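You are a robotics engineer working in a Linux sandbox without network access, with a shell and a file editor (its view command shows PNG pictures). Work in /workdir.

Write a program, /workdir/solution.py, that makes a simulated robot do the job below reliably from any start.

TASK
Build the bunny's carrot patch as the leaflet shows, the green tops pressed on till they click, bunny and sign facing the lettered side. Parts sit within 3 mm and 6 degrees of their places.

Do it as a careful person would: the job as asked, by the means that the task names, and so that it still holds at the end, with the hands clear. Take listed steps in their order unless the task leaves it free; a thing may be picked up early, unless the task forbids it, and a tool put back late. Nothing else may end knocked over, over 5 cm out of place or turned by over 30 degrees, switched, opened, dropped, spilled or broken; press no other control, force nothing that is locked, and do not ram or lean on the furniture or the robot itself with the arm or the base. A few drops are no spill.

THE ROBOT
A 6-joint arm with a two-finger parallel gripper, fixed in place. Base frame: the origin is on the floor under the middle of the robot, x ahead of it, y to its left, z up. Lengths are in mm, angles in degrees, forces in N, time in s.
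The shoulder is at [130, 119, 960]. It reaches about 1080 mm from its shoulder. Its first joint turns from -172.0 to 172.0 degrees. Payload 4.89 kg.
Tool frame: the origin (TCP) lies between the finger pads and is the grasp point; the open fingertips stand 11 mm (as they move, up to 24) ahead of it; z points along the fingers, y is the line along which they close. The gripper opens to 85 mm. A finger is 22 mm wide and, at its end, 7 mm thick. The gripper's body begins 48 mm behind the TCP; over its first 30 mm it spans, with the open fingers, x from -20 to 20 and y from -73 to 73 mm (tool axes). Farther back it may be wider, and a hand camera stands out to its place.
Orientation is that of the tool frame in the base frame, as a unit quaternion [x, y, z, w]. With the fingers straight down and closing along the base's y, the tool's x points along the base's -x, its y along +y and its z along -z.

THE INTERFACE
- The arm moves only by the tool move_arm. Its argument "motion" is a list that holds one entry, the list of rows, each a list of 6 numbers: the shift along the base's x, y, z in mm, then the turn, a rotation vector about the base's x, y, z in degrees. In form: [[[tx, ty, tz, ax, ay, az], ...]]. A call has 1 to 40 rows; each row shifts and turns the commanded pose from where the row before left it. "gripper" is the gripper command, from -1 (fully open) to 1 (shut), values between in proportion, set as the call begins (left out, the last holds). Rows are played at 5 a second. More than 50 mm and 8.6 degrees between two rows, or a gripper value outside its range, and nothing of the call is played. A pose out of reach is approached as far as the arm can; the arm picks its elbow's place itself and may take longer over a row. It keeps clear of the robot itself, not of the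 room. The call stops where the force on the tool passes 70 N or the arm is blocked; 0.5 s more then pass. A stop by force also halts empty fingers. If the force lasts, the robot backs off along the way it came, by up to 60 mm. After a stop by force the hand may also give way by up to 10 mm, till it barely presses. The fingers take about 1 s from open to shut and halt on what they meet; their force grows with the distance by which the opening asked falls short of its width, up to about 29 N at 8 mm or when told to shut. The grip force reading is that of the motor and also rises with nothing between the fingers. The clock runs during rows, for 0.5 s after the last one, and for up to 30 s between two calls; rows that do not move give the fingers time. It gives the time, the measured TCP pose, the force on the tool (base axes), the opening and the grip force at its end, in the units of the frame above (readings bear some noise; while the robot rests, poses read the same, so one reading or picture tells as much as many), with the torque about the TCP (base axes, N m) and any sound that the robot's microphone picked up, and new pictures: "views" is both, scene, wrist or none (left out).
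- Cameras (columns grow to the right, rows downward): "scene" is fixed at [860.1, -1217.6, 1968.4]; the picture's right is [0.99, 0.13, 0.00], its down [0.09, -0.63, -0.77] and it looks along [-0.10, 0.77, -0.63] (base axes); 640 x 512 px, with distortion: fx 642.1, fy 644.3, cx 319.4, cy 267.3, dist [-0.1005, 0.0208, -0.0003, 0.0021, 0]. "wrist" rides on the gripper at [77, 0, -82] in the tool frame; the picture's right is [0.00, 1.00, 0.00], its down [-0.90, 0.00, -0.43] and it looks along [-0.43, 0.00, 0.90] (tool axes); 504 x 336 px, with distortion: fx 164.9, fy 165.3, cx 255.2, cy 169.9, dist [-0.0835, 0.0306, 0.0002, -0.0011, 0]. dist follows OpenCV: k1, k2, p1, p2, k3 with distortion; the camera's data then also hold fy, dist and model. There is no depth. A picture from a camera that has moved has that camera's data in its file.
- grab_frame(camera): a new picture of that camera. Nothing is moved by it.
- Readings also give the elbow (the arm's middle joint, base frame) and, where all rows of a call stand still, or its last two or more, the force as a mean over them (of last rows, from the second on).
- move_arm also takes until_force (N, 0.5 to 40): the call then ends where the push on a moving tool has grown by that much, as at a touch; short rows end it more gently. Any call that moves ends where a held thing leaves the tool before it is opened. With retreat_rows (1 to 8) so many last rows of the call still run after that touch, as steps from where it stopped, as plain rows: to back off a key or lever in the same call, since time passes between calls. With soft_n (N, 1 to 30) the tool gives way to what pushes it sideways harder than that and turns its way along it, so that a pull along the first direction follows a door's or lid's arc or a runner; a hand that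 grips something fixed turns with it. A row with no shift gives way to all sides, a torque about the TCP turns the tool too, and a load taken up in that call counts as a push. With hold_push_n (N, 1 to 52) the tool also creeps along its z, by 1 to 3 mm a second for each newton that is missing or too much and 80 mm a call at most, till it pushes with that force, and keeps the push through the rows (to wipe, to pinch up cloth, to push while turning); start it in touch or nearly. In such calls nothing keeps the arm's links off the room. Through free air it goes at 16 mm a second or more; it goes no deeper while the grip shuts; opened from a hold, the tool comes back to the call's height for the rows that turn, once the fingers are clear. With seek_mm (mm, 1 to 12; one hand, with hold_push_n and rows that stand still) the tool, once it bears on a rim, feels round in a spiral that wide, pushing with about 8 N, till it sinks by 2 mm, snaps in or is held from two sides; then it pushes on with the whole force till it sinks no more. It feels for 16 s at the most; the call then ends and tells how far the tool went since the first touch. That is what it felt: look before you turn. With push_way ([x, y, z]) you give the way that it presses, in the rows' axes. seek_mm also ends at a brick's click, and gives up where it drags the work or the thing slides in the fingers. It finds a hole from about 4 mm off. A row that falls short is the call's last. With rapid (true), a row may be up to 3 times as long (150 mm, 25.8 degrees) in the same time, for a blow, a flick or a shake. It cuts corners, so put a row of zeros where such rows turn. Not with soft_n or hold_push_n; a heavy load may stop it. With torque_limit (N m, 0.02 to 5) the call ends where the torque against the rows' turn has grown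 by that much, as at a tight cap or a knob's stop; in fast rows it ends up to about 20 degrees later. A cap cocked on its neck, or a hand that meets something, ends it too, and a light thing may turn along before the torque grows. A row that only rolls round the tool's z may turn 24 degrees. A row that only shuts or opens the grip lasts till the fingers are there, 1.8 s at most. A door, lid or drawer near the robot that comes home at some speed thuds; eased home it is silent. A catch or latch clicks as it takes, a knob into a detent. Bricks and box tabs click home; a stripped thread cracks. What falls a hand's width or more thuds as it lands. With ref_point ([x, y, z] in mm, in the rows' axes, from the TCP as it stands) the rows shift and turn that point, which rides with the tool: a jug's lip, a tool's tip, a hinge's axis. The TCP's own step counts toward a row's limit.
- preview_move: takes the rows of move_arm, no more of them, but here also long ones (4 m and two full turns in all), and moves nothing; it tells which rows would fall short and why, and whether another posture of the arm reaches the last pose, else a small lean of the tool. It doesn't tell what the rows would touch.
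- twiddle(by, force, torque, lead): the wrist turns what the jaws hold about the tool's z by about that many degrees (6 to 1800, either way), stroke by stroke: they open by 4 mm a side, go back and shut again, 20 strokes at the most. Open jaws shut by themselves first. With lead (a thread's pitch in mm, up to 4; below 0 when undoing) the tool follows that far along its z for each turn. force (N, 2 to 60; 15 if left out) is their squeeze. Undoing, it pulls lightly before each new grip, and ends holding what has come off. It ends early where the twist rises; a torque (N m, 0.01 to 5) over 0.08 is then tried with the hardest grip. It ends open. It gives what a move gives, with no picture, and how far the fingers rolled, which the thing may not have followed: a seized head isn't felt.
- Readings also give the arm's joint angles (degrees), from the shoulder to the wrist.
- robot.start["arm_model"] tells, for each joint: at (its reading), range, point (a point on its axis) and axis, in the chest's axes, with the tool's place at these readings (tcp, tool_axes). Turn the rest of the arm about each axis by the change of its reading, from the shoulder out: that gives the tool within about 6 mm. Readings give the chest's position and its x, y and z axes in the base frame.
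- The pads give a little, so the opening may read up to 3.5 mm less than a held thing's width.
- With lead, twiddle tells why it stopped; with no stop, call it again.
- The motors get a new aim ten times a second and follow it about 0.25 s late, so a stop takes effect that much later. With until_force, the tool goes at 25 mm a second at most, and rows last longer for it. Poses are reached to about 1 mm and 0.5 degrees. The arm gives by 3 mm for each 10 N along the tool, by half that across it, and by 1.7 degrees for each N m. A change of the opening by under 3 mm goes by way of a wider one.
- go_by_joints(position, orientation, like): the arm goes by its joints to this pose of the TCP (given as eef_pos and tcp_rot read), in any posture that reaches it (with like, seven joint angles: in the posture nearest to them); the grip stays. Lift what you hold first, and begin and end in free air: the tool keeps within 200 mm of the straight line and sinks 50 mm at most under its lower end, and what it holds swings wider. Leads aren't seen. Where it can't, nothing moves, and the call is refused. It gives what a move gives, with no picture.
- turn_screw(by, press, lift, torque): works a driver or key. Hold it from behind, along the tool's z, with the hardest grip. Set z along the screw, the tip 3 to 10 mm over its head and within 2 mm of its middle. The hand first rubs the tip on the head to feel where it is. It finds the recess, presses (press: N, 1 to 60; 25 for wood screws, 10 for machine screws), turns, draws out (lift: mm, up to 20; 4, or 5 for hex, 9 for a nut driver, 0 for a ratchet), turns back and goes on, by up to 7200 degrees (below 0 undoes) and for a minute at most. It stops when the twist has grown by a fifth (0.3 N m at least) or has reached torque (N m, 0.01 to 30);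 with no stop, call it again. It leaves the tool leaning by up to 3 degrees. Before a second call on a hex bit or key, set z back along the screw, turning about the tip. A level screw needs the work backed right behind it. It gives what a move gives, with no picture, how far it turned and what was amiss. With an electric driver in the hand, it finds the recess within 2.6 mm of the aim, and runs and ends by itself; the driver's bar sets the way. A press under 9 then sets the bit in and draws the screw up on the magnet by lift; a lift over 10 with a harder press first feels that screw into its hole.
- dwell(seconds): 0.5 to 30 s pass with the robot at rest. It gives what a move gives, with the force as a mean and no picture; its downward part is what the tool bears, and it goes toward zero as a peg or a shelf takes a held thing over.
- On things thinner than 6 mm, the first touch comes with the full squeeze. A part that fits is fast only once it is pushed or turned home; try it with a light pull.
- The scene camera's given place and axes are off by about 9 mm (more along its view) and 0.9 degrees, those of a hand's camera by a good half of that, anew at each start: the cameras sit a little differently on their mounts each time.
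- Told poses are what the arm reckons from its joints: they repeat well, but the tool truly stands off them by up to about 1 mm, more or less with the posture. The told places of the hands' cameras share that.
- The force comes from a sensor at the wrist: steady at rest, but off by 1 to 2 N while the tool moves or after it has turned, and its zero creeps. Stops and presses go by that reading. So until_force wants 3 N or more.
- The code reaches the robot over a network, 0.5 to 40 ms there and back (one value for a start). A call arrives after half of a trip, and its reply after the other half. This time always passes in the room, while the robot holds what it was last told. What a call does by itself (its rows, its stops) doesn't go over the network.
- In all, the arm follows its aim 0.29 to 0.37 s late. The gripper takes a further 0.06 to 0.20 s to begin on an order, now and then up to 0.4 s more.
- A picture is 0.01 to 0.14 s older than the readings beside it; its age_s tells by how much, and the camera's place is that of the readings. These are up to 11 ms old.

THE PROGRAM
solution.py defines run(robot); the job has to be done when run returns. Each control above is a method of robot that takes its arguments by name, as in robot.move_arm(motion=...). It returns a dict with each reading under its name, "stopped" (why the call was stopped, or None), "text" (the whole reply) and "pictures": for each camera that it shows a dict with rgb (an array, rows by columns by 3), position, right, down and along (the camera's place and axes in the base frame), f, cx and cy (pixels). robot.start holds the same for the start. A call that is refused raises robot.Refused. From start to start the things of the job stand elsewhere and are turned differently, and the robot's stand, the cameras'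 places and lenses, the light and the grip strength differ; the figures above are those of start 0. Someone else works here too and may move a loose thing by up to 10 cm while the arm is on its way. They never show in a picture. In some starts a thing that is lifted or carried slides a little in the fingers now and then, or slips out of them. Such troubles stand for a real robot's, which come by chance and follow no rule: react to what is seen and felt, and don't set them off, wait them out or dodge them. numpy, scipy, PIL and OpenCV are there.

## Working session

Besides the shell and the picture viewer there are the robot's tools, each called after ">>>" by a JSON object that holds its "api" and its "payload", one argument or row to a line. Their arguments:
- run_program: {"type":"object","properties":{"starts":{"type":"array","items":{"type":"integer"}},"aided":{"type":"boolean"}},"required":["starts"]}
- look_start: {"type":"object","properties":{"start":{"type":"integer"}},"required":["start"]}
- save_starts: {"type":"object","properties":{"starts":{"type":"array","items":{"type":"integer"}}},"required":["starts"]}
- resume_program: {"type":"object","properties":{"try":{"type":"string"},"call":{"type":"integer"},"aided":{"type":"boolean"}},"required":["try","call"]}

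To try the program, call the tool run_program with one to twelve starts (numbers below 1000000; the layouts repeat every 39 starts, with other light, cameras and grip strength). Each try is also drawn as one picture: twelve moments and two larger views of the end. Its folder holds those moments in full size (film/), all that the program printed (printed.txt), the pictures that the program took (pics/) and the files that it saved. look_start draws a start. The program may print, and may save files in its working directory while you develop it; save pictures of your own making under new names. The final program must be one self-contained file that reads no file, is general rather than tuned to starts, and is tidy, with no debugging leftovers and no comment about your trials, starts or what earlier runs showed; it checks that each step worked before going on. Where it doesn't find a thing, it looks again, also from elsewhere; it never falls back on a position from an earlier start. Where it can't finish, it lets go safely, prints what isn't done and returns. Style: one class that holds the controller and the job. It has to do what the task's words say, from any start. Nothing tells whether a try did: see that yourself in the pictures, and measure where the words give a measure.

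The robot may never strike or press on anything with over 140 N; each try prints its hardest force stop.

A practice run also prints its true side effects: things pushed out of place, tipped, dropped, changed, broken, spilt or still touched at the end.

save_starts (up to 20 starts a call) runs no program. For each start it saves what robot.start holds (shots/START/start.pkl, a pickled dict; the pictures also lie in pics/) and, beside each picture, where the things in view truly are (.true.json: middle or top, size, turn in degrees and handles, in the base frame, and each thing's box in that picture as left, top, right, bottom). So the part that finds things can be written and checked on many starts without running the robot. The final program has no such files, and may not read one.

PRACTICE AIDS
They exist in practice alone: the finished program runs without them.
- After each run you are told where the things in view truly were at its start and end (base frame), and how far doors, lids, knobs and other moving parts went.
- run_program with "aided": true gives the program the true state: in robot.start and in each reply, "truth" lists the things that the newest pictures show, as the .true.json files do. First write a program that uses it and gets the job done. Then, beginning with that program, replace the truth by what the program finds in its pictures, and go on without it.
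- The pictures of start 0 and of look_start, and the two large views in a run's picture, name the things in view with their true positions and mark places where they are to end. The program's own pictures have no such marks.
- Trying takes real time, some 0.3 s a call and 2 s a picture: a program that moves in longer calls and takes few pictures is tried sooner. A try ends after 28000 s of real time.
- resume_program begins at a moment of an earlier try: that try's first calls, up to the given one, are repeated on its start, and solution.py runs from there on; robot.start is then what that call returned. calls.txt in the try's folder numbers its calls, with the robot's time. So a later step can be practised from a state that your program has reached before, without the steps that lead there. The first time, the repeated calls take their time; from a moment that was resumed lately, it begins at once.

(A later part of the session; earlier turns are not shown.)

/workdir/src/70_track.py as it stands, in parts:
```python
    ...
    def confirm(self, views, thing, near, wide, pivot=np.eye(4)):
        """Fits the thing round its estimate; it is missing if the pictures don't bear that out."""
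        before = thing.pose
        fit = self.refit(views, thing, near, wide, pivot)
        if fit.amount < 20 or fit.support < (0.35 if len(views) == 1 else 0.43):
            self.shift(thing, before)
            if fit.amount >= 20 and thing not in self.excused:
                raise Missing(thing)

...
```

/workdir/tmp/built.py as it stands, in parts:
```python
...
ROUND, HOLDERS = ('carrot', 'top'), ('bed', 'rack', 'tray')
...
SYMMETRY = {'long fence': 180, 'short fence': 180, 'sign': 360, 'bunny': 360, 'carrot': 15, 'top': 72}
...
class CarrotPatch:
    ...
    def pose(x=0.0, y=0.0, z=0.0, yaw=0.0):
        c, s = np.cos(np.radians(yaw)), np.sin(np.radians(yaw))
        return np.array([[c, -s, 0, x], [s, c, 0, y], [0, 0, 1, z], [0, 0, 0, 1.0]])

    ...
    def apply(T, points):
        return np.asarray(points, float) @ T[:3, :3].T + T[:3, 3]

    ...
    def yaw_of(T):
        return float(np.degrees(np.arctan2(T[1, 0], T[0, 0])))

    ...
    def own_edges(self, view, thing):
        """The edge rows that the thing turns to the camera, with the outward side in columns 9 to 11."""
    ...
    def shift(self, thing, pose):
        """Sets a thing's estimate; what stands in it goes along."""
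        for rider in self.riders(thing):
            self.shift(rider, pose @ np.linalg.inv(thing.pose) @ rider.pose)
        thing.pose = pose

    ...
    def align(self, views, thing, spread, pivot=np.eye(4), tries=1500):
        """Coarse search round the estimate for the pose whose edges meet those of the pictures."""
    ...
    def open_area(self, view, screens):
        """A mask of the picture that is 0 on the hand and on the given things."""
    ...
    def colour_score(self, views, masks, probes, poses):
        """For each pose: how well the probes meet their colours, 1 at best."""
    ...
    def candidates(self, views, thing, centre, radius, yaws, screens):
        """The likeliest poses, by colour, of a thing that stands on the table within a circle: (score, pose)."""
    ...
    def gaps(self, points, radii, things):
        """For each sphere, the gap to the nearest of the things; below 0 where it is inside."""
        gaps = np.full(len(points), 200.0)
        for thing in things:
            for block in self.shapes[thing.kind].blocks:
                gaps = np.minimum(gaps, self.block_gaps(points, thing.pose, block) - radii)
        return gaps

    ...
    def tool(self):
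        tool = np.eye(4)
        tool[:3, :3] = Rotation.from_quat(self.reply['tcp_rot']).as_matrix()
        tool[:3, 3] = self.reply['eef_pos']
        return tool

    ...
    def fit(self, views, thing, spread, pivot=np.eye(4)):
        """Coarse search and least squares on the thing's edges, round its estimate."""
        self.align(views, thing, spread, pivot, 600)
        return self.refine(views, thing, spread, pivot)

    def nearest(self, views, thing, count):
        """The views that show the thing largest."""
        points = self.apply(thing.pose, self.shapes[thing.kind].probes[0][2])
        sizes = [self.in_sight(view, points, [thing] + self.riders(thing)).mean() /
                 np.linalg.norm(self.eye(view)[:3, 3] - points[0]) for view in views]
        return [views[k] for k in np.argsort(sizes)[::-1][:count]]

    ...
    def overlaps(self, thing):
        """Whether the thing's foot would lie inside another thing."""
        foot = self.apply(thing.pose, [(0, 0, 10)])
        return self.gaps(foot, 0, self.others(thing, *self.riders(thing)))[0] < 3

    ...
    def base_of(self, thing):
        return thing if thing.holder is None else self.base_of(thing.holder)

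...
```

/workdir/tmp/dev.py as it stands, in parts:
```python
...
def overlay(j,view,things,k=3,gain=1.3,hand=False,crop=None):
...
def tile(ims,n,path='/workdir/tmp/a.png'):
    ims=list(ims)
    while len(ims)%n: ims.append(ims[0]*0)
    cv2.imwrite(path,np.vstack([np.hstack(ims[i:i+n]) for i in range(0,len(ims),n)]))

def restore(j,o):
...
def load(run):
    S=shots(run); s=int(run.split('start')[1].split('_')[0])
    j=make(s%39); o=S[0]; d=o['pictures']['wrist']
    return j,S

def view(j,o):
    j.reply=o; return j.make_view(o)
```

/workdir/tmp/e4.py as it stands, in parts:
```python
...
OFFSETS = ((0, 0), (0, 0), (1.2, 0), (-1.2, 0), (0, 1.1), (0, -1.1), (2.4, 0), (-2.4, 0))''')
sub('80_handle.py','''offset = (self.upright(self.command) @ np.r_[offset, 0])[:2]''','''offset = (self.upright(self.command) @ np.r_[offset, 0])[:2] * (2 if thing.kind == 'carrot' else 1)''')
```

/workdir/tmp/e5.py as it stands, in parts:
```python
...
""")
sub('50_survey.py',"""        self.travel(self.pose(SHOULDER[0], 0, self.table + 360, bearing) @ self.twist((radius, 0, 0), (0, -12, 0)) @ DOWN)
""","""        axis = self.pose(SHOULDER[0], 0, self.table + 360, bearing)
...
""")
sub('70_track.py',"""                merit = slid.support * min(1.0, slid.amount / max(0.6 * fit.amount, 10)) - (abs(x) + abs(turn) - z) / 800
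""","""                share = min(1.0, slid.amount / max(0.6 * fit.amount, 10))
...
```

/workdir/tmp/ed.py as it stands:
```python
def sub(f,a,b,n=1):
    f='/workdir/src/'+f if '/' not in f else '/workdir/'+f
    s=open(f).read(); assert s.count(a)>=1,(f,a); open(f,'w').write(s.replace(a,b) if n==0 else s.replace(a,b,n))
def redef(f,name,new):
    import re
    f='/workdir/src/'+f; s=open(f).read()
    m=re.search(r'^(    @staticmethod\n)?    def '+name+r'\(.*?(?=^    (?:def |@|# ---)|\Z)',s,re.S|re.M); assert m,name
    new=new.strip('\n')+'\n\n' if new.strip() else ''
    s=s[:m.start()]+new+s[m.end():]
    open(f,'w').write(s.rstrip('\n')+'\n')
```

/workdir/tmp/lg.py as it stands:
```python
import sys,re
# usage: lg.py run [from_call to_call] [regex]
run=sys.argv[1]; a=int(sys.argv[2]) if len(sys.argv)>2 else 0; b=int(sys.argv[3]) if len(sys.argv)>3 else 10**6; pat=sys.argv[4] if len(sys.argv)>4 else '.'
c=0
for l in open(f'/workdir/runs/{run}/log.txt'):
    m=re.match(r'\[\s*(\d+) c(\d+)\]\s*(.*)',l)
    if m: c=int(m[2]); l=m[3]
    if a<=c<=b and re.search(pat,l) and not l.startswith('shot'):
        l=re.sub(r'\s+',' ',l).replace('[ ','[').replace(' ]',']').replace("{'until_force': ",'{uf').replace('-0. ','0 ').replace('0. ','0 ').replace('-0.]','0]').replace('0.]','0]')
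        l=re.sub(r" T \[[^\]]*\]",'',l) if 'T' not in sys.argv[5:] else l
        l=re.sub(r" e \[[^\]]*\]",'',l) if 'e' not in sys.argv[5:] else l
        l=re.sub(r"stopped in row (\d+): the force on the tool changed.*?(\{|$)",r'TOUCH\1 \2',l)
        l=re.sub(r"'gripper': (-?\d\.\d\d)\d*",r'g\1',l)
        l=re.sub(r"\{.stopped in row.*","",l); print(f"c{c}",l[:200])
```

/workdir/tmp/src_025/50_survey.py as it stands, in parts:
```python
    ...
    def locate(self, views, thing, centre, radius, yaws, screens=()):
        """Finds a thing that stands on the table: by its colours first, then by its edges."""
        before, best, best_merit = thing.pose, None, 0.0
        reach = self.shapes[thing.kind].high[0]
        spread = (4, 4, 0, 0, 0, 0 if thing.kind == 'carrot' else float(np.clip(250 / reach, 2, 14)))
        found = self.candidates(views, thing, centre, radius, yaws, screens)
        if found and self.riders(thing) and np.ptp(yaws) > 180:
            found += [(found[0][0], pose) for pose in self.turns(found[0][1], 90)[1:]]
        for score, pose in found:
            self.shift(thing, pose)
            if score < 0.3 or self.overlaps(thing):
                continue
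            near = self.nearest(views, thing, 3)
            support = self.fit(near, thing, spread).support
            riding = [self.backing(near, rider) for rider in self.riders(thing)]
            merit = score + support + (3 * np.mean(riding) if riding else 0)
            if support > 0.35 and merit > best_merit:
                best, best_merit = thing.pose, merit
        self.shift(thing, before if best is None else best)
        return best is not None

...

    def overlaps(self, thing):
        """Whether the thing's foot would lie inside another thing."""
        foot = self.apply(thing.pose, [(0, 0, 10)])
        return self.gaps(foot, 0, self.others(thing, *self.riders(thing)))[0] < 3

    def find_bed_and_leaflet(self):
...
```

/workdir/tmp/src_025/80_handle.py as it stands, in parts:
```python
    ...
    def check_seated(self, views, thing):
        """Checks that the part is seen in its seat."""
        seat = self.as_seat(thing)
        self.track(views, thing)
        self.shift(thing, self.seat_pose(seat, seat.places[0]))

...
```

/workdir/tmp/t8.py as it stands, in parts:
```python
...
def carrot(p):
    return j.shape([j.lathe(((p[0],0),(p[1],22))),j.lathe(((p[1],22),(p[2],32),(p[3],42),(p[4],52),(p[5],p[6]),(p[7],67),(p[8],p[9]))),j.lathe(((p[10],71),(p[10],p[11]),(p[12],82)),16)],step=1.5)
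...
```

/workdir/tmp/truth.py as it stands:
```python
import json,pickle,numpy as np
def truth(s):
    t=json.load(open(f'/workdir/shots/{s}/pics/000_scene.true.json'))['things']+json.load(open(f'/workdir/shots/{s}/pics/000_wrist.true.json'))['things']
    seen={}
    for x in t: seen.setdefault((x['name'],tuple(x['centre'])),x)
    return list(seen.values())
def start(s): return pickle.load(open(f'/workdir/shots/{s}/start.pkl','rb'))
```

View /workdir/tmp/a.png

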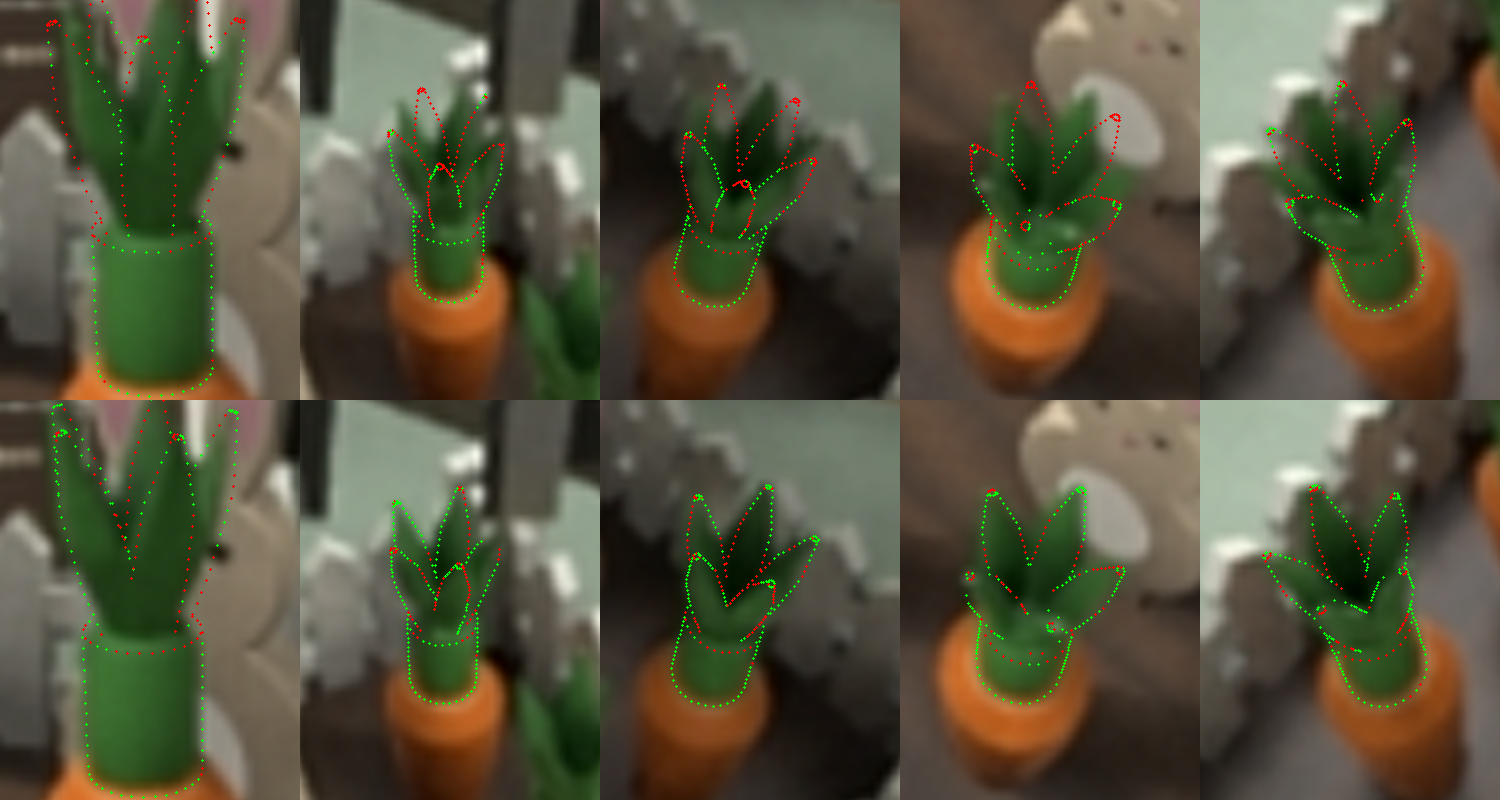

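```bash
cd /workdir/tmp && python3 lg.py 025_start215 412 470 'TROUBLE|move|fit|locate|= ' | cut -c1-150 | awk 'NR<8 || /TROUBLE|bed|locate/' | head -50;  python3 lg.py 025_start215 534 546 '.' | cut -c1-150 | head -40
```

```text
c412 move t995 11 {uf6} -> [500.4, -306.6, 863.4] err [0 -0.7 0.7 0.1 0 0.2] F [0.0, 0.0, 0.3] w 36.1 0.1 
c413 move t996 1 {'gripper': 1.0} -> [500.4, -306.6, 863.5] err [0 -0.7 0.8 0.1 0 0.2] F [0.1, 0.0, 0.8] w 21.3 23.4 
c415 move t999 9 -> [504.1, -303.5, 934.0] err [0.4 -0.8 0.3 0.2 0.2 0.2] F [0.1, 0.9, -1.1] w 21.3 23.0 
c416 fit bed [161] sup 0.76 0.76 amt 321 d [-0.3 0.3 0 0 0 0.1] 
c416 fit carrot [161] sup 0.20 0.20 amt 62 d [0 -0.1 0 0 0 0] 
c416 ! TROUBLE the carrot is not where it was
c417 move t1004 21 -> [527.9, -287.5, 939.0] err [0.2 -0.5 0.2 -0.1 -0.1 0.3] F [-0.1, -0.3, -3.4] w 21.3 23.1 
c452 ! TROUBLE the bed is not where it was
c460 > locate bed
c460 fit bed [180, 183, 182] sup 0.23 amt 1036 d [-2.3 3.8 0 0 0 -1.6] 
c460 fit bed [181, 182, 183] sup 0.17 amt 959 d [4.5 3.3 0 0 0 0.6] 
c460 fit bed [181, 180, 183] sup 0.19 amt 1024 d [2.9 4.4 0 0 0 -0.7] 
c460 fit bed [180, 183, 182] sup 0.16 amt 1024 d [-3.9 -3. 0 0 0 -0.2] 
c460 ! TROUBLE the bed is not to be found
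c468 > locate bed
c468 fit bed [187, 186, 184] sup 0.23 amt 998 d [0.9 0.8 0 0 0 -0.4] 
c468 fit bed [185, 186, 184] sup 0.13 amt 967 d [1.3 -1.4 0 0 0 2.1] 
c468 fit bed [184, 186, 187] sup 0.18 amt 1108 d [2.1 0.4 0 0 0 -1.6] 
c468 fit bed [184, 185, 186] sup 0.15 amt 927 d [-4.3 1.8 0 0 0 -2.5] 
c468 ! TROUBLE the bed is not to be found
c534 move t1374 13 -> [522.4, -89.1, 925.9] err [0.2 0.2 0.4 -0.1 0 0.1] F [-1.1, -0.4, 2.7] w 36.5 0.0 
c535 move t1376 1 {g-0.35} -> [522.4, -89.1, 925.8] err [0.2 0.2 0.3 0 0.1 0.1] F [-1.0, -0.4, 3.1] w 57.8 0.1 
c536 fit top [216] sup 0.39 0.39 amt 79 d [-0.1 0.1 0.4 0.2 0.1 0] 
c536 watch bed 0.30 354
c536 ! TROUBLE the bed is not where it was
c536 > find_again bed
c537 move t1383 33 -> [585.4, -285.8, 924.0] err [-0.1 0.4 0.3 0.2 0 -0.2] F [-0.8, 0.3, 0.0] w 57.8 0.0 
c539 move t1387 15 -> [555.5, -268.0, 924.1] err [-0.2 0.9 0.4 0 0.2 0.1] F [-0.5, -0.4, 0.9] w 57.8 0.2 
c541 move t1390 13 -> [533.0, -294.8, 924.0] err [-0.4 0.4 0.3 0 0.2 0] F [-0.8, -0.6, 2.7] w 57.8 0.2 
c543 move t1393 13 -> [555.2, -321.4, 924.3] err [-0.3 0.3 0.6 -0.1 0 0] F [0.2, 0.4, 4.6] w 57.8 0.1 
c544 > locate bed
c544 fit bed [217, 220, 218] sup 0.16 amt 1180 d [-0.3 4.3 0 0 0 0.7] 
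c544 fit bed [218, 217, 219] sup 0.16 amt 1122 d [-2.5 -0.8 0 0 0 -1.7] 
c544 fit bed [217, 220, 218] sup 0.17 amt 1102 d [3.9 -0.8 0 0 0 -0.5] 
c544 = False
c544 ! TROUBLE the bed is not to be found
c544 > withdraw
c545 move t1397 4 -> [555.1, -321.5, 983.8] err [-0.4 0.2 0.1 -0.2 0 -0.2] F [0.1, -0.4, 4.5] w 57.8 0.1 
```

```bash
cd /workdir/tmp && cat > t68.py <<'E'
from dev import *
j,S=load('025_start215')
restore(j,S[220]); V=[view(j,S[k]) for k in (217,218,219,220)]
b=j.bed; before=b.pose; print(before[:3,3],j.yaw_of(before))
screens=[o for o in j.things if j.base_of(o) is not b]
F=j.candidates(V,b,before[:3,3],140,j.yaw_of(before)+np.arange(-84,85,12),screens)
for s,p in F: print(round(s,2),p[:2,3],j.yaw_of(p))
j.shift(b,j.pose(568,-277,j.table,-113)); f=j.fit(V,b,(2,2,0,0,0,1)); print('true',f.support,b.pose[:2,3],j.yaw_of(b.pose))
masks=[j.open_area(v,screens) for v in V]
for c,sh,loc in j.shapes['bed'].probes: print(c,sh,j.colour_score(V,masks,[(c,sh,loc)],np.array([b.pose,F[0][1]])))
tile([overlay(j,v,[b],k=2) for v in V],2)
E
python3 t68.py
```

```text
[ 560.27 -295.31  740.02] -112.6978024786498
0.48 [ 564.08 -280.39] -111.721202421024
0.38 [ 596.36 -287.  ] -85.03951909140935
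0.37 [ 574.19 -225.01] -170.32228109565256
0.36 [ 609.17 -296.84] 174.37768774543596
true 0.7596647743095504 [ 567.85 -277.11] -112.78247610164065
walnut 1.0 [0.26 0.3 ]
walnut -0.5 [0.9  0.89]
table 0.5 [0.55 0.56]
white 0.3 [0.92 0.94]
```

View /workdir/tmp/a.png

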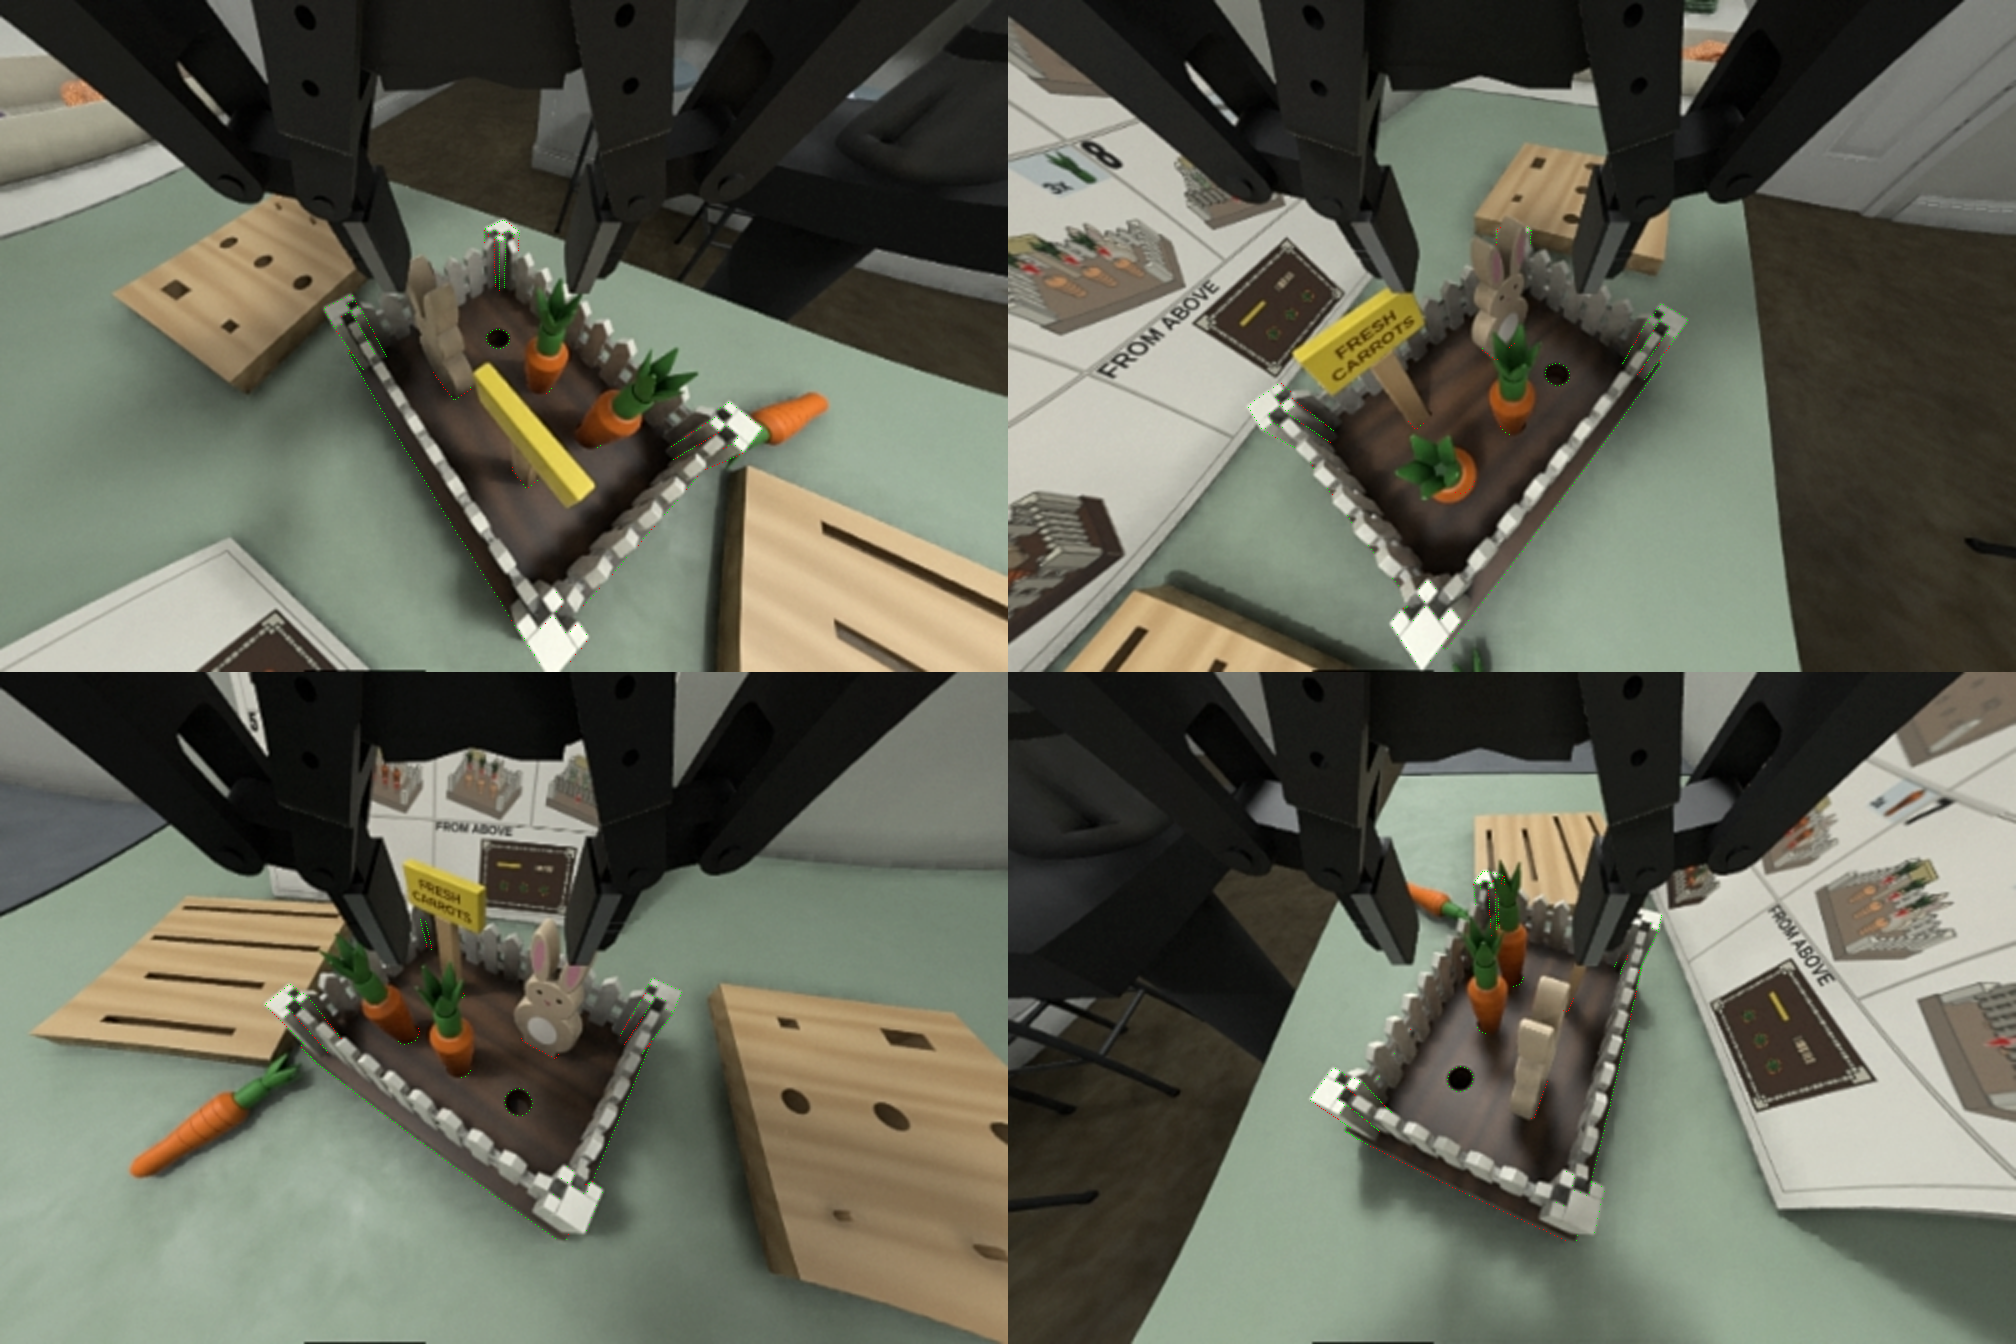

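```bash
cd /workdir/tmp && python3 - <<'E'
from ed import *
sub('50_survey.py',"""            support = self.fit(near, thing, spread).support
            riding""","""            support = self.fit(near, thing, spread).support
            if support < 0.45 and thing.kind in HOLDERS:
                self.shift(thing, pose)
                self.align(near, thing, 3 * np.array(spread), tries=4000)
                support = self.fit(near, thing, spread).support
            riding""")
sub('70_track.py',"""        if fit.amount < 20 or fit.support < (0.35 if len(views) == 1 else 0.43):""","""        if fit.amount < 20 or fit.support < (0.45 if 'fence' in thing.kind and len(views) > 1 else 0.35):""")
sub('80_handle.py','''        """Checks that the part is seen in its seat."""
''','''        """Checks that the part is seen in its seat. A top that has clicked on is one piece with its carrot."""
        if thing.kind == 'top':
            thing = thing.holder
''')
E
cat > t69.py <<'E'
from dev import *
import time
j,S=load('025_start215')
for ks in ((180,181,182,183),(184,185,186,187),(217,218,219,220)):
  for seed in range(3):
    restore(j,S[ks[-1]]); j.random=np.random.default_rng(seed); V=[view(j,S[k]) for k in ks]
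    if j.held is not None: j.held.noted=j.own_edges(V[0],j.held)
    b=j.bed; before=b.pose; t0=time.time()
    screens=[o for o in j.things if j.base_of(o) is not b]
    print(j.locate(V,b,before[:3,3],140,j.yaw_of(before)+np.arange(-84,85,12),screens),b.pose[:2,3],round(j.yaw_of(b.pose)),round(time.time()-t0))
E
python3 t69.py;  python3 lg.py 025_start215 416 452 'TROUBLE|move|FOUND' | cut -c1-150
```

```text
True [ 573.4  -281.06] -115 5
False [ 552.74 -271.47] -120 4
False [ 552.74 -271.47] -120 4
False [ 552.74 -271.47] -120 4
False [ 552.74 -271.47] -120 4
False [ 552.74 -271.47] -120 4
False [ 560.27 -295.31] -113 4
False [ 560.27 -295.31] -113 4
False [ 560.27 -295.31] -113 4
c416 ! TROUBLE the carrot is not where it was
c417 move t1004 21 -> [527.9, -287.5, 939.0] err [0.2 -0.5 0.2 -0.1 -0.1 0.3] F [-0.1, -0.3, -3.4] w 21.3 23.1 
c419 move t1008 16 -> [487.5, -285.4, 939.2] err [0.8 -1.1 0.4 0.1 -0.1 -0.1] F [-0.2, -0.2, -1.4] w 21.3 23.1 
c421 move t1012 16 -> [491.2, -325.7, 939.1] err [0.1 -0.5 0.3 0.3 0.1 0.1] F [0.1, 0.5, 0.6] w 21.3 22.8 
c423 move t1023 34 -> [516.5, -299.1, 984.5] err [1.2 -0.7 0.1 -0.2 -0.2 0.3] F [-0.9, 0.0, -3.5] w 21.3 22.6 
c425 move t1027 14 -> [506.2, -284.0, 984.3] err [-0.2 -0.8 -0.1 0 0 0.1] F [-0.8, -0.1, -2.8] w 21.3 23.0 
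c427 move t1031 16 -> [490.8, -295.0, 984.8] err [0 -0.7 0.4 0.2 0 0.2] F [-0.7, 0.1, -0.3] w 21.3 23.0 
c429 move t1034 14 -> [502.4, -308.5, 984.8] err [0.2 -0.8 0.4 0.3 0.1 0] F [-0.4, -0.2, 1.0] w 21.3 22.8 
c431 move t1044 20 -> [709.2, -300.6, 941.0] err [0.3 -0.4 0.2 -0.2 -0.3 0.2] F [-0.2, 0.2, -0.7] w 20.1 23.3 
c433 move t1046 8 -> [608.9, -128.1, 940.7] err [-0.4 -0.3 -0.1 -0.1 0 0.2] F [0.0, -0.8, -1.4] w 20.1 22.3 
c435 move t1048 8 -> [411.8, -128.3, 941.1] err [0.1 0.1 0.3 -0.2 0 0.3] F [0.0, 0.0, -1.3] w 20.1 23.1 
c437 move t1051 8 -> [313.8, -303.0, 940.9] err [0.2 -0.5 0.1 0.2 -0.2 0.3] F [-0.2, 0.7, -1.5] w 20.1 22.6 
c439 move t1053 8 -> [412.8, -474.6, 940.9] err [0.2 -0.3 0.1 0.2 -0.2 0.2] F [-0.7, 0.5, -1.6] w 20.1 22.5 
c441 move t1055 8 -> [611.4, -473.3, 941.6] err [1. -0.2 0.8 0 0.1 0.1] F [0.0, -0.4, -1.3] w 20.1 22.5 
c443 move t1067 20 -> [514.9, -301.8, 982.3] err [0.4 0 0.8 0 -0.1 0] F [-0.9, -0.2, -3.0] w 20.1 22.9 
c445 move t1071 14 -> [506.0, -286.4, 982.0] err [0.3 0.1 0.5 -0.1 0 0.1] F [0.1, -0.5, -2.5] w 20.1 22.8 
c447 move t1075 16 -> [490.3, -297.7, 982.3] err [0.3 -0.2 0.8 0.2 0.3 0.1] F [0.1, 0.2, -0.1] w 20.1 22.9 
c449 move t1078 14 -> [501.6, -311.8, 981.8] err [0.2 -0.8 0.3 -0.1 0.1 -0.2] F [-0.2, 0.2, 1.5] w 20.1 22.7 
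c450 FOUND carrot None [552. -272.] z 750-832 
c451 move t1091 23 -> [398.8, -174.0, 934.5] err [-0.2 -0.6 0.8 0 0.1 0.1] F [-0.5, -0.1, -1.9] w 20.1 22.5 
c452 ! TROUBLE the bed is not where it was
```

```bash
cd /workdir/tmp && cat > t70.py <<'E'
from dev import *
j,S=load('025_start215')
restore(j,S[220]); V=[view(j,S[k]) for k in (217,218,219,220)]
b=j.bed; before=b.pose
screens=[o for o in j.things if j.base_of(o) is not b]
for seed in range(3):
    j.random=np.random.default_rng(seed); j.shift(b,before)
    F=j.candidates(V,b,before[:3,3],140,j.yaw_of(before)+np.arange(-84,85,12),screens)
    s,p=F[0]; print(round(s,2),p[:3,3],j.yaw_of(p)); j.shift(b,p); print('overlaps',j.overlaps(b))
    near=j.nearest(V,b,3)
    f=j.fit(near,b,(4,4,0,0,0,2.2)); print(' fit',f.support,b.pose[:2,3],j.yaw_of(b.pose))
    j.shift(b,p); j.align(near,b,(12,12,0,0,0,6.6),tries=4000); print(' align',b.pose[:2,3],j.yaw_of(b.pose))
    f=j.fit(near,b,(4,4,0,0,0,2.2)); print(' fit',f.support,b.pose[:2,3],j.yaw_of(b.pose))
print([(t.kind,getattr(t.holder,'kind',None),t.pose[:3,3].round()) for t in j.things if t.kind in ROUND])
E
python3 t70.py
```

```text
0.48 [ 564.08 -280.39  740.02] -111.721202421024
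overlaps True
 fit 0.7549542567224401 [ 567.94 -276.96] -112.7839465197229
 align [ 568.54 -276.78] -112.91983589916958
 fit 0.7524650564112924 [ 567.94 -276.95] -112.78401894515237
0.48 [ 562.98 -279.99  740.02] -113.13031289743633
overlaps True
 fit 0.7534957329903172 [ 567.94 -276.96] -112.78339927715646
 align [ 568.11 -277.  ] -112.63256276758766
 fit 0.7533614337287384 [ 567.93 -276.95] -112.7837894934507
0.48 [ 563.35 -280.66  740.02] -112.82197832365141
overlaps True
 fit 0.7529997268376469 [ 567.93 -276.96] -112.78401305039019
 align [ 568.59 -276.71] -112.85693491396712
 fit 0.7536849554607368 [ 567.93 -276.95] -112.78337668503413
[('top', None, array([ 493., -107.,  759.])), ('top', 'carrot', array([ 545., -267.,  821.])), ('top', 'carrot', array([ 565., -221.,  821.])), ('carrot', 'bed', array([ 565., -222.,  748.])), ('carrot', 'bed', array([ 545., -267.,  748.])), ('carrot', None, array([ 552., -272.,  750.]))]
```

```bash
cd /workdir/tmp && python3 - <<'E'
from ed import *
sub('50_survey.py',"""            if support < 0.45 and thing.kind in HOLDERS:
                self.shift(thing, pose)
                self.align(near, thing, 3 * np.array(spread), tries=4000)
                support = self.fit(near, thing, spread).support
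""","")
redef('50_survey.py','overlaps','''    def overlaps(self, thing):
        """Whether the thing's foot would lie inside another thing. For a holder, the parts do not count."""
        others = [other for other in self.others(thing) if thing.kind in SYMMETRY or other.kind not in SYMMETRY]
        return self.gaps(self.apply(thing.pose, [(0, 0, 10)]), 0, others)[0] < 3
''')
E
python3 t69.py; for r in 210 204; do python3 lg.py 025_start$r 0 600 'install|DROP|TROUBLE|FOUND|lower|MOVED|drag|DRAG|dislodge|inspect|lay_down|press_on|> take|force' | cut -c1-220 | tail -42; echo; done
```

```text
False [ 552.74 -271.47] -120 3
False [ 552.74 -271.47] -120 3
False [ 552.74 -271.47] -120 3
False [ 552.74 -271.47] -120 3
False [ 552.74 -271.47] -120 3
False [ 552.74 -271.47] -120 3
True [ 567.94 -276.96] -113 3
True [ 567.94 -276.96] -113 3
True [ 567.93 -276.96] -113 3
c225 > take top
c231 move t503 11 {uf6} -> [603.4, -306.0, 768.2] err [0.2 0.1 0.1 -0.1 0 -0.2] F [0.7, -0.1, 0.3] w 36.3 0.1 
c234 DROP top [602.7, -306.0, 784.1] stopped in row 4: the held thing left the tool; the commanded pose is now the measured one 26 {} t 506.2
c234 ! TROUBLE the top is not where it was
c248 FOUND top None [619. -295.] z 740-763 
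c248 > take top
c254 move t568 11 {uf6} -> [598.6, -311.3, 768.0] err [0.4 -0.4 -0.1 -0.1 0.1 -0.1] F [0.0, 0.0, 0.4] w 36.1 0.0 
c257 DROP top [598.2, -311.5, 792.7] stopped in row 4: the held thing left the tool; the commanded pose is now the measured one 26 {} t 571.2
c257 ! TROUBLE the top is not where it was
c271 FOUND top None [614. -300] z 740-763 
c271 > take top
c277 move t634 11 {uf6} -> [593.4, -316.2, 768.6] err [-0.8 0.3 0.5 0.1 -0.3 0.2] F [0.3, 0.6, 0.6] w 36.1 0.1 
c280 DROP top [597.2, -314.9, 780.6] stopped in row 3: the force on the tool passed its limit at 70 N (the readings are from after the stop); the commanded pose is now the measured one 27 {} t 636.1
c280 ! TROUBLE the top is not where it was
c281 ! TROUBLE the arm stopped on its way: stopped in row 4: the held thing left the tool; the commanded pose is now the measured one
c295 FOUND top None [613. -307.] z 740-763 
c295 > take top
c301 move t697 11 {uf6} -> [594.2, -325.2, 767.9] err [0.2 -0.5 -0.2 0.2 0 -0.1] F [0.2, 0.6, 0.1] w 36.1 0.2 {'stops so far': '1, the hardest at 70 N'}
c304 DROP top [593.5, -325.6, 783.9] stopped in row 4: the held thing left the tool; the commanded pose is now the measured one 27 {} t 699.8
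c304 ! TROUBLE the top is not where it was
c318 FOUND top None [609. -315.] z 740-763 
c318 > take top
c324 move t758 11 {uf6} -> [589.0, -329.5, 768.1] err [0.7 0.5 0 0.3 -0.1 0.1] F [-0.2, -0.4, 0.8] w 36.1 0.1 {'stops so far': '1, the hardest at 70 N'}
c328 held top 127 MOVED d [3.6 1.1 0.7 -3.9 5.1 -3.4] before after 
c331 move t778 7 {uf8} -> [600.0, -353.6, 792.6] err [-0.3 -0.4 -0.9 -0.3 -0.2 0.1] F [0.4, -0.6, 0.0] w 17.9 24.7 {'stops so far': '1, the hardest at 70 N'}
c334 move t784 11 {uf4} -> [600.1, -353.4, 772.7] err [-0.2 -0.2 9.2 -0.3 0 0] F [0.5, 0.0, 0.9] w 17.7 24.8 TOUCH7 {'stops so far': '1, the hardest at 70 N'}
c334 lower top [0 0] short 0 True -2.8
c358 FOUND top None [600 -374.] z 740-763 
c358 > take top
c364 move t874 11 {uf6} -> [598.1, -335.1, 769.9] err [-1. -0.5 0.2 0 0 -0.3] F [0.7, -0.1, -0.1] w 36.3 0.1 {'stops so far': '1, the hardest at 70 N'}
c368 held top 144 MOVED d [-1.8 2.8 -4.5 4.5 2.7 0.2] before after 
c371 move t892 5 {uf8} -> [413.5, -190.1, 894.6] err [-0.2 -0.6 0.2 0.1 -0.1 -0.1] F [-0.1, 0.4, 0.0] w 22.1 24.5 {'stops so far': '1, the hardest at 70 N'}
c374 move t899 16 {uf4} -> [413.8, -190.3, 862.7] err [-0.2 -0.9 7.4 0.2 -0.1 0.1] F [-0.2, 0.2, 0.1] w 22.1 24.9 TOUCH13 {'heard': 'snap', 'stops so far': '1, the hardest at 70 N'}
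c374 lower top [0 0] short 0 True -4.6
c377 > install long fence
c377 > take long fence
c383 move t922 11 {uf6} -> [522.3, -54.6, 795.1] err [0.1 0.2 0.4 0.1 0.2 -0.2] F [-0.4, -0.3, -0.2] w 20.5 0.1 {'stops so far': '1, the hardest at 70 N'}
c388 move t932 5 {uf8} -> [531.1, -202.4, 894.0] err [-0.4 -0.4 -0.1 -0.2 -0.2 -0.1] F [-0.1, 0.1, 0.1] w 6.0 24.7 {'stops so far': '1, the hardest at 70 N'}
c391 move t935 8 {uf4} -> [531.3, -202.3, 868.7] err [-0.3 0 0 -0.2 -0.1 0.2] F [-1.1, -0.1, -0.4] w 6.0 24.4 {'stops so far': '1, the hardest at 70 N'}
c392 move t938 12 {uf4} -> [531.1, -202.0, 824.7] err [-0.5 0.3 0 -0.2 -0.1 0.2] F [0.2, 1.1, 0.0] w 6.0 24.0 {'stops so far': '1, the hardest at 70 N'}
c392 lower long fence [0 0] short 5 False 5.0
c395 > inspect

c167 > take carrot
c173 move t368 11 {uf6} -> [708.1, -677.7, 806.9] err [-0.2 0.4 -0.2 0.2 0.1 -0.1] F [-0.4, -0.1, -0.1] w 42.1 0.0 
c176 DROP carrot [703.9, -670.7, 966.7] stopped in row 10: the held thing left the tool; the commanded pose is now the measured one 25 {} t 372.4
c176 ! TROUBLE the carrot is not where it was
c190 FOUND carrot None [727. -659.] z 740-767 
c190 > take carrot
c196 move t435 11 {uf6} -> [666.1, -686.4, 763.2] err [0.8 -0.3 0.4 -0.2 0.1 -0.2] F [0.5, -0.1, -0.1] w 41.8 0.0 
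c199 DROP carrot [656.0, -676.5, 930.0] stopped in row 10: the held thing left the tool; the commanded pose is now the measured one 30 {} t 438.9
c199 ! TROUBLE the carrot is not where it was
c213 FOUND carrot None [727. -651.] z 740-767 
c213 > take carrot
c219 move t499 11 {uf6} -> [668.7, -687.8, 763.5] err [0.6 -0.7 0.7 0 0 0] F [0.0, 0.3, -0.2] w 41.8 0.0 
c223 held carrot 87 MOVED d [-2.2 5.4 0.3 5.5 2.4 0] before after 
c226 move t517 6 {uf8} -> [418.1, -332.4, 857.2] err [0.1 -0.6 0.3 0 -0.2 0.3] F [0.4, 0.3, -0.8] w 25.9 34.5 
c229 move t525 21 {uf4} -> [417.5, -331.8, 817.2] err [-0.1 -0.2 12.2 0.1 -0.4 0.2] F [0.3, -0.5, 0.6] w 25.9 34.2 TOUCH16 
c229 lower carrot [0 0] short 0 True 0.2
c232 > install top
c232 > take top
c238 move t545 11 {uf6} -> [391.2, -613.7, 796.7] err [-0.2 0 -0.6 -0.1 -0.2 0] F [0.3, 0.2, 0.5] w 36.4 0.0 
c243 move t554 5 {uf8} -> [462.8, -368.7, 879.9] err [0.6 0 -0.8 -0.2 0.1 0.2] F [-0.1, 0.7, 0.2] w 21.6 32.9 
c246 move t561 16 {uf4} -> [462.2, -369.1, 853.6] err [0.4 -0.5 12. -0.1 -0.1 0.2] F [-0.1, -1.1, 0.6] w 21.6 32.7 TOUCH11 {'heard': 'snap'}
c246 lower top [0 0] short 0 True -0.0
c249 > install top
c249 > take top
c255 move t580 11 {uf6} -> [390.8, -673.8, 797.6] err [0.4 0.3 0.4 -0.1 -0.1 0.2] F [0.1, 0.3, -0.4] w 36.0 0.0 
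c260 move t589 5 {uf8} -> [422.7, -336.8, 882.4] err [0.2 0.1 0.7 -0.3 -0.1 -0.1] F [0.2, 0.8, 0.5] w 21.6 32.8 
c263 move t593 16 {uf4} -> [423.1, -336.9, 854.4] err [0.4 -0.7 11.6 -0.3 -0.1 -0.1] F [0.1, -1.0, 0.9] w 22.0 33.2 TOUCH11 {'heard': 'snap'}
c263 lower top [0 0] short 0 True -0.4
c266 > install top
c266 > take top
c272 move t609 11 {uf6} -> [391.3, -737.6, 795.9] err [0.2 0 -1. 0 0.3 0.1] F [0.3, 0.2, 0.0] w 36.4 0.1 
c277 move t618 5 {uf8} -> [501.0, -401.6, 880.6] err [0.1 -0.7 0 -0.2 0 -0.1] F [0.4, 0.5, 0.6] w 21.6 32.5 
c280 move t623 16 {uf4} -> [500.8, -401.3, 852.7] err [-0.3 -0.2 11.3 0.1 0.4 -0.1] F [0.7, 0.5, 0.9] w 21.6 32.9 TOUCH11 {'heard': 'snap'}
c280 lower top [0 0] short 0 True -0.7
c283 > install long fence
c283 > take long fence
c289 move t647 11 {uf6} -> [583.9, -142.2, 795.2] err [0.5 -0.4 -0.2 0.2 -0.2 0] F [0.0, -0.2, 0.1] w 21.2 0.1 
c294 move t656 4 {uf8} -> [545.9, -383.2, 893.3] err [0.3 -0.4 -0.1 0 -0.2 0] F [0.1, 0.1, 0.3] w 6.1 34.3 
c297 move t660 8 {uf4} -> [545.9, -382.7, 868.9] err [0.6 0.3 0.5 0.1 -0.2 -0.1] F [-0.4, -0.1, -0.2] w 6.1 33.6 
c298 move t663 12 {uf4} -> [546.1, -383.1, 824.2] err [0.8 -0.1 -0.2 0.1 -0.2 -0.1] F [0.1, -0.5, 0.1] w 6.1 33.1 
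c298 lower long fence [0 0] short 5 False 4.8
c301 > inspect
```

```bash
cd /workdir/tmp && python3 lg.py 025_start210 196 304 'install|DROP|FOUND|lower|MOVED|> take|plan|move.*(uf6|gripper|\{g|stopped)|held' | cut -c1-210 | sed "s/; the commanded pose is now the measured one//" | head -70
```

```text
c208 FOUND top None [624. -291.] z 740-763 
c208 plan top [624. -291.] -> carrot 70 
c208 plan top [624. -291.] -> none 13 (21.0, array([19., 0., 27.]), 35)
c208 plan top [469. -627.] -> carrot 8 (21.0, array([0., 0., 33.]), 0)
c208 plan top [469. -627.] -> carrot 8 (21.0, array([0., 0., 33.]), 0)
c208 > take top
c210 move t469 1 {g0.15} -> [469.6, -627.9, 921.5] err [0.3 -0.7 -0.4 0.1 -0.1 -0.3] F [-0.6, -0.5, -0.3] w 36.1 0.1 
c215 move t475 1 {'gripper': 1.0} -> [469.1, -627.9, 796.5] err [0.1 -0.4 -0.4 0.1 -0.1 -0.1] F [0.0, -0.2, -0.5] w 21.6 22.7 
c218 held top 81 d [0 0.2 -0.1 0.2 0 0] before after 
c220 held top 82 d [-0.1 0 -0.1 0 0.2 0] before after 
c222 move t488 16 {uf4} -> [498.5, -235.2, 852.9] err [0.8 -0.3 11.2 0 0.2 -0.1] F [-0.2, 0.3, 0.3] w 21.6 22.7 TOUCH11 {'heard': 'snap'}
c222 lower top [0 0] short 0 True -0.8
c223 move t489 1 {g0.31} -> [498.5, -235.3, 852.9] err [0.8 -0.4 0 -0.1 0.2 -0.1] F [-0.3, -0.2, -0.2] w 29.7 0.0 
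c225 > install top
c225 plan top [624. -291.] -> carrot 70 
c225 plan top [624. -291.] -> table 70 
c225 plan top [624. -291.] -> table 70 
c225 plan top [624. -291.] -> table 70 
c225 plan top [624. -291.] -> table 70 
c225 plan top [624. -291.] -> table 25 (21.0, array([19., 0., 27.]), 35)
c225 > take top
c227 move t498 1 {g0.15} -> [623.4, -291.8, 924.5] err [0.6 0.4 0.3 -0.1 -0.4 0.1] F [0.1, 1.1, 0.3] w 36.3 0.0 
c232 move t505 1 {'gripper': 1.0} -> [603.9, -305.3, 769.5] err [0.7 0.8 1.4 -0.1 0 -0.2] F [1.5, 1.7, 3.2] w 20.0 25.1 
c234 DROP top [602.7, -306.0, 784.1] stopped in row 4: the held thing left the tool 26 {} t 506.2
c248 FOUND top None [619. -295.] z 740-763 
c248 plan top [619. -295.] -> carrot 70 
c248 plan top [619. -295.] -> table 70 
c248 plan top [619. -295.] -> table 70 
c248 plan top [619. -295.] -> table 70 
c248 plan top [619. -295.] -> table 70 
c248 plan top [619. -295.] -> table 25 (21.0, array([6., -18., 27.]), 35)
c248 > take top
c250 move t564 1 {g0.15} -> [617.8, -296.5, 923.8] err [0.3 -0.3 -0.4 -0.1 0.1 0.2] F [0.2, -0.1, -0.6] w 36.1 0.1 
c255 move t570 1 {'gripper': 1.0} -> [599.2, -311.0, 769.5] err [1. -0.1 1.4 -0.1 0.1 -0.1] F [0.6, 0.9, 3.8] w 20.0 24.3 
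c257 DROP top [598.2, -311.5, 792.7] stopped in row 4: the held thing left the tool 26 {} t 571.2
c271 FOUND top None [614. -300] z 740-763 
c271 plan top [614. -300] -> carrot 70 
c271 plan top [614. -300] -> table 70 
c271 plan top [614. -300] -> table 70 
c271 plan top [614. -300] -> table 70 
c271 plan top [614. -300] -> table 70 
c271 plan top [614. -300] -> table 25 (21.0, array([6., -18., 27.]), 35)
c271 > take top
c273 move t629 1 {g0.15} -> [612.4, -300.7, 924.0] err [-0.3 -0.2 -0.2 0.2 0 0] F [-0.2, -0.2, 0.4] w 36.1 0.0 
c278 move t635 1 {'gripper': 1.0} -> [593.8, -316.1, 769.6] err [-0.4 0.3 1.5 0.1 -0.2 0.2] F [0.9, 0.9, 3.0] w 20.5 24.9 
c280 DROP top [597.2, -314.9, 780.6] stopped in row 3: the force on the tool passed its limit at 70 N (the readings are from after the stop) 27 {} t 636.1
c281 move t637 30 -> [593.4, -316.3, 790.4] err [-19. -18.7 -151.4 46.2 46.2 158.] F [-0.1, 0.4, 0.6] w 0.0 20.0 stopped in row 4: the held thing left the tool {
c281 ! TROUBLE the arm stopped on its way: stopped in row 4: the held thing left the tool
c295 FOUND top None [613. -307.] z 740-763 
c295 plan top [613. -307.] -> carrot 70 
c295 plan top [613. -307.] -> table 70 
c295 plan top [613. -307.] -> table 70 
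c295 plan top [613. -307.] -> table 70 
c295 plan top [613. -307.] -> table 70 
c295 plan top [613. -307.] -> table 25 (21.0, array([19., 0., 27.]), 35)
c295 > take top
c297 move t692 1 {g0.15} -> [612.4, -308.6, 923.6] err [0.2 -0.1 -0.6 0.2 0 -0.2] F [0.0, 0.5, -0.1] w 36.1 0.2 {'stops so far': '1, the hardest at 70 N'}
c302 move t698 1 {'gripper': 1.0} -> [594.6, -324.9, 769.6] err [0.6 -0.2 1.5 0 0.1 -0.1] F [-0.9, 1.5, 3.1] w 20.5 25.0 {'stops so far': '1, the hardest at 70 N'}
c304 DROP top [593.5, -325.6, 783.9] stopped in row 4: the held thing left the tool 27 {} t 699.8
```

```bash
cd /workdir/tmp && cat > t71.py <<'E'
from dev import *
j,S=load('025_start210')
ims=[]
for k,o in enumerate(S):
    if o['call'] in (230,233,253,256,276,279,300,303,323,326):
        restore(j,o); v=view(j,o)
        t=min([t for t in j.things if t.kind=='top'],key=lambda t:np.linalg.norm(t.pose[:2,3]-(615,-300)))
        if t.in_hand is not None: t.noted=j.own_edges(v,t)
        print(k,o['call'],o['width'],t.pose[:3,3],t.pose[2,:3],t.pose[:3,2], v.tool[:3,2])
        ims.append(overlay(j,v,[t],k=4,crop=(380,380),gain=1.8))
tile(ims[::2]+ims[1::2],5)
for t in j.things: print(t.kind,t.pose[:3,3].round(),round(j.yaw_of(t.pose)))
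E
python3 t71.py
```

```text
85 230 36.3 [ 624.01 -291.33  747.2 ] [1.   0.   0.09] [-0.81 -0.57  0.09] [-0.46 -0.33 -0.82]
86 233 20.0 [ 624.24 -291.56  747.19] [ 1.   -0.    0.09] [-0.82 -0.57  0.09] [-0.47 -0.33 -0.82]
95 253 36.1 [ 618.57 -295.39  747.23] [ 0.31 -0.95  0.09] [-0.79 -0.6   0.09] [-0.46 -0.35 -0.82]
96 256 20.0 [ 618.67 -295.51  747.22] [ 0.31 -0.95  0.09] [-0.8  -0.6   0.09] [-0.46 -0.35 -0.82]
105 276 36.1 [ 613.62 -299.5   747.23] [ 0.31 -0.95  0.09] [-0.76 -0.65  0.09] [-0.43 -0.37 -0.82]
106 279 20.5 [ 613.87 -300.1   747.21] [ 0.31 -0.95  0.09] [-0.76 -0.64  0.09] [-0.44 -0.37 -0.82]
115 300 36.1 [ 613.19 -307.14  747.2 ] [1.   0.   0.09] [-0.74 -0.67  0.09] [-0.43 -0.38 -0.82]
116 303 20.5 [ 613.18 -307.71  747.18] [1.   0.   0.09] [-0.75 -0.66  0.09] [-0.43 -0.38 -0.82]
125 323 36.1 [ 609.38 -315.31  747.22] [-0.81 -0.59  0.09] [-0.81 -0.58  0.09] [-0.46 -0.33 -0.82]
126 326 20.0 [ 609.3  -315.32  747.22] [-0.81 -0.59  0.09] [-0.82 -0.57  0.09] [-0.47 -0.33 -0.82]
bed [ 442. -243.  740.] 162
leaflet [ 772. -298.  740.] -94
rack [466.  32. 739.] -103
tray [ 526. -553.  740.] -79
short fence [ 537. -274.  770.] -108
short fence [ 347. -211.  770.] -108
long fence [ 422. -305.  770.] -18
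long fence [539.  15. 745.] -103
top [ 449. -219.  821.] -108
top [ 609. -315.  747.] 132
top [ 497. -235.  821.] 18
sign [ 474. -280.  748.] 162
carrot [ 449. -219.  748.] 12
carrot [ 497. -235.  748.] -48
carrot [ 402. -204.  748.] -18
bunny [ 394. -254.  748.] 162
```

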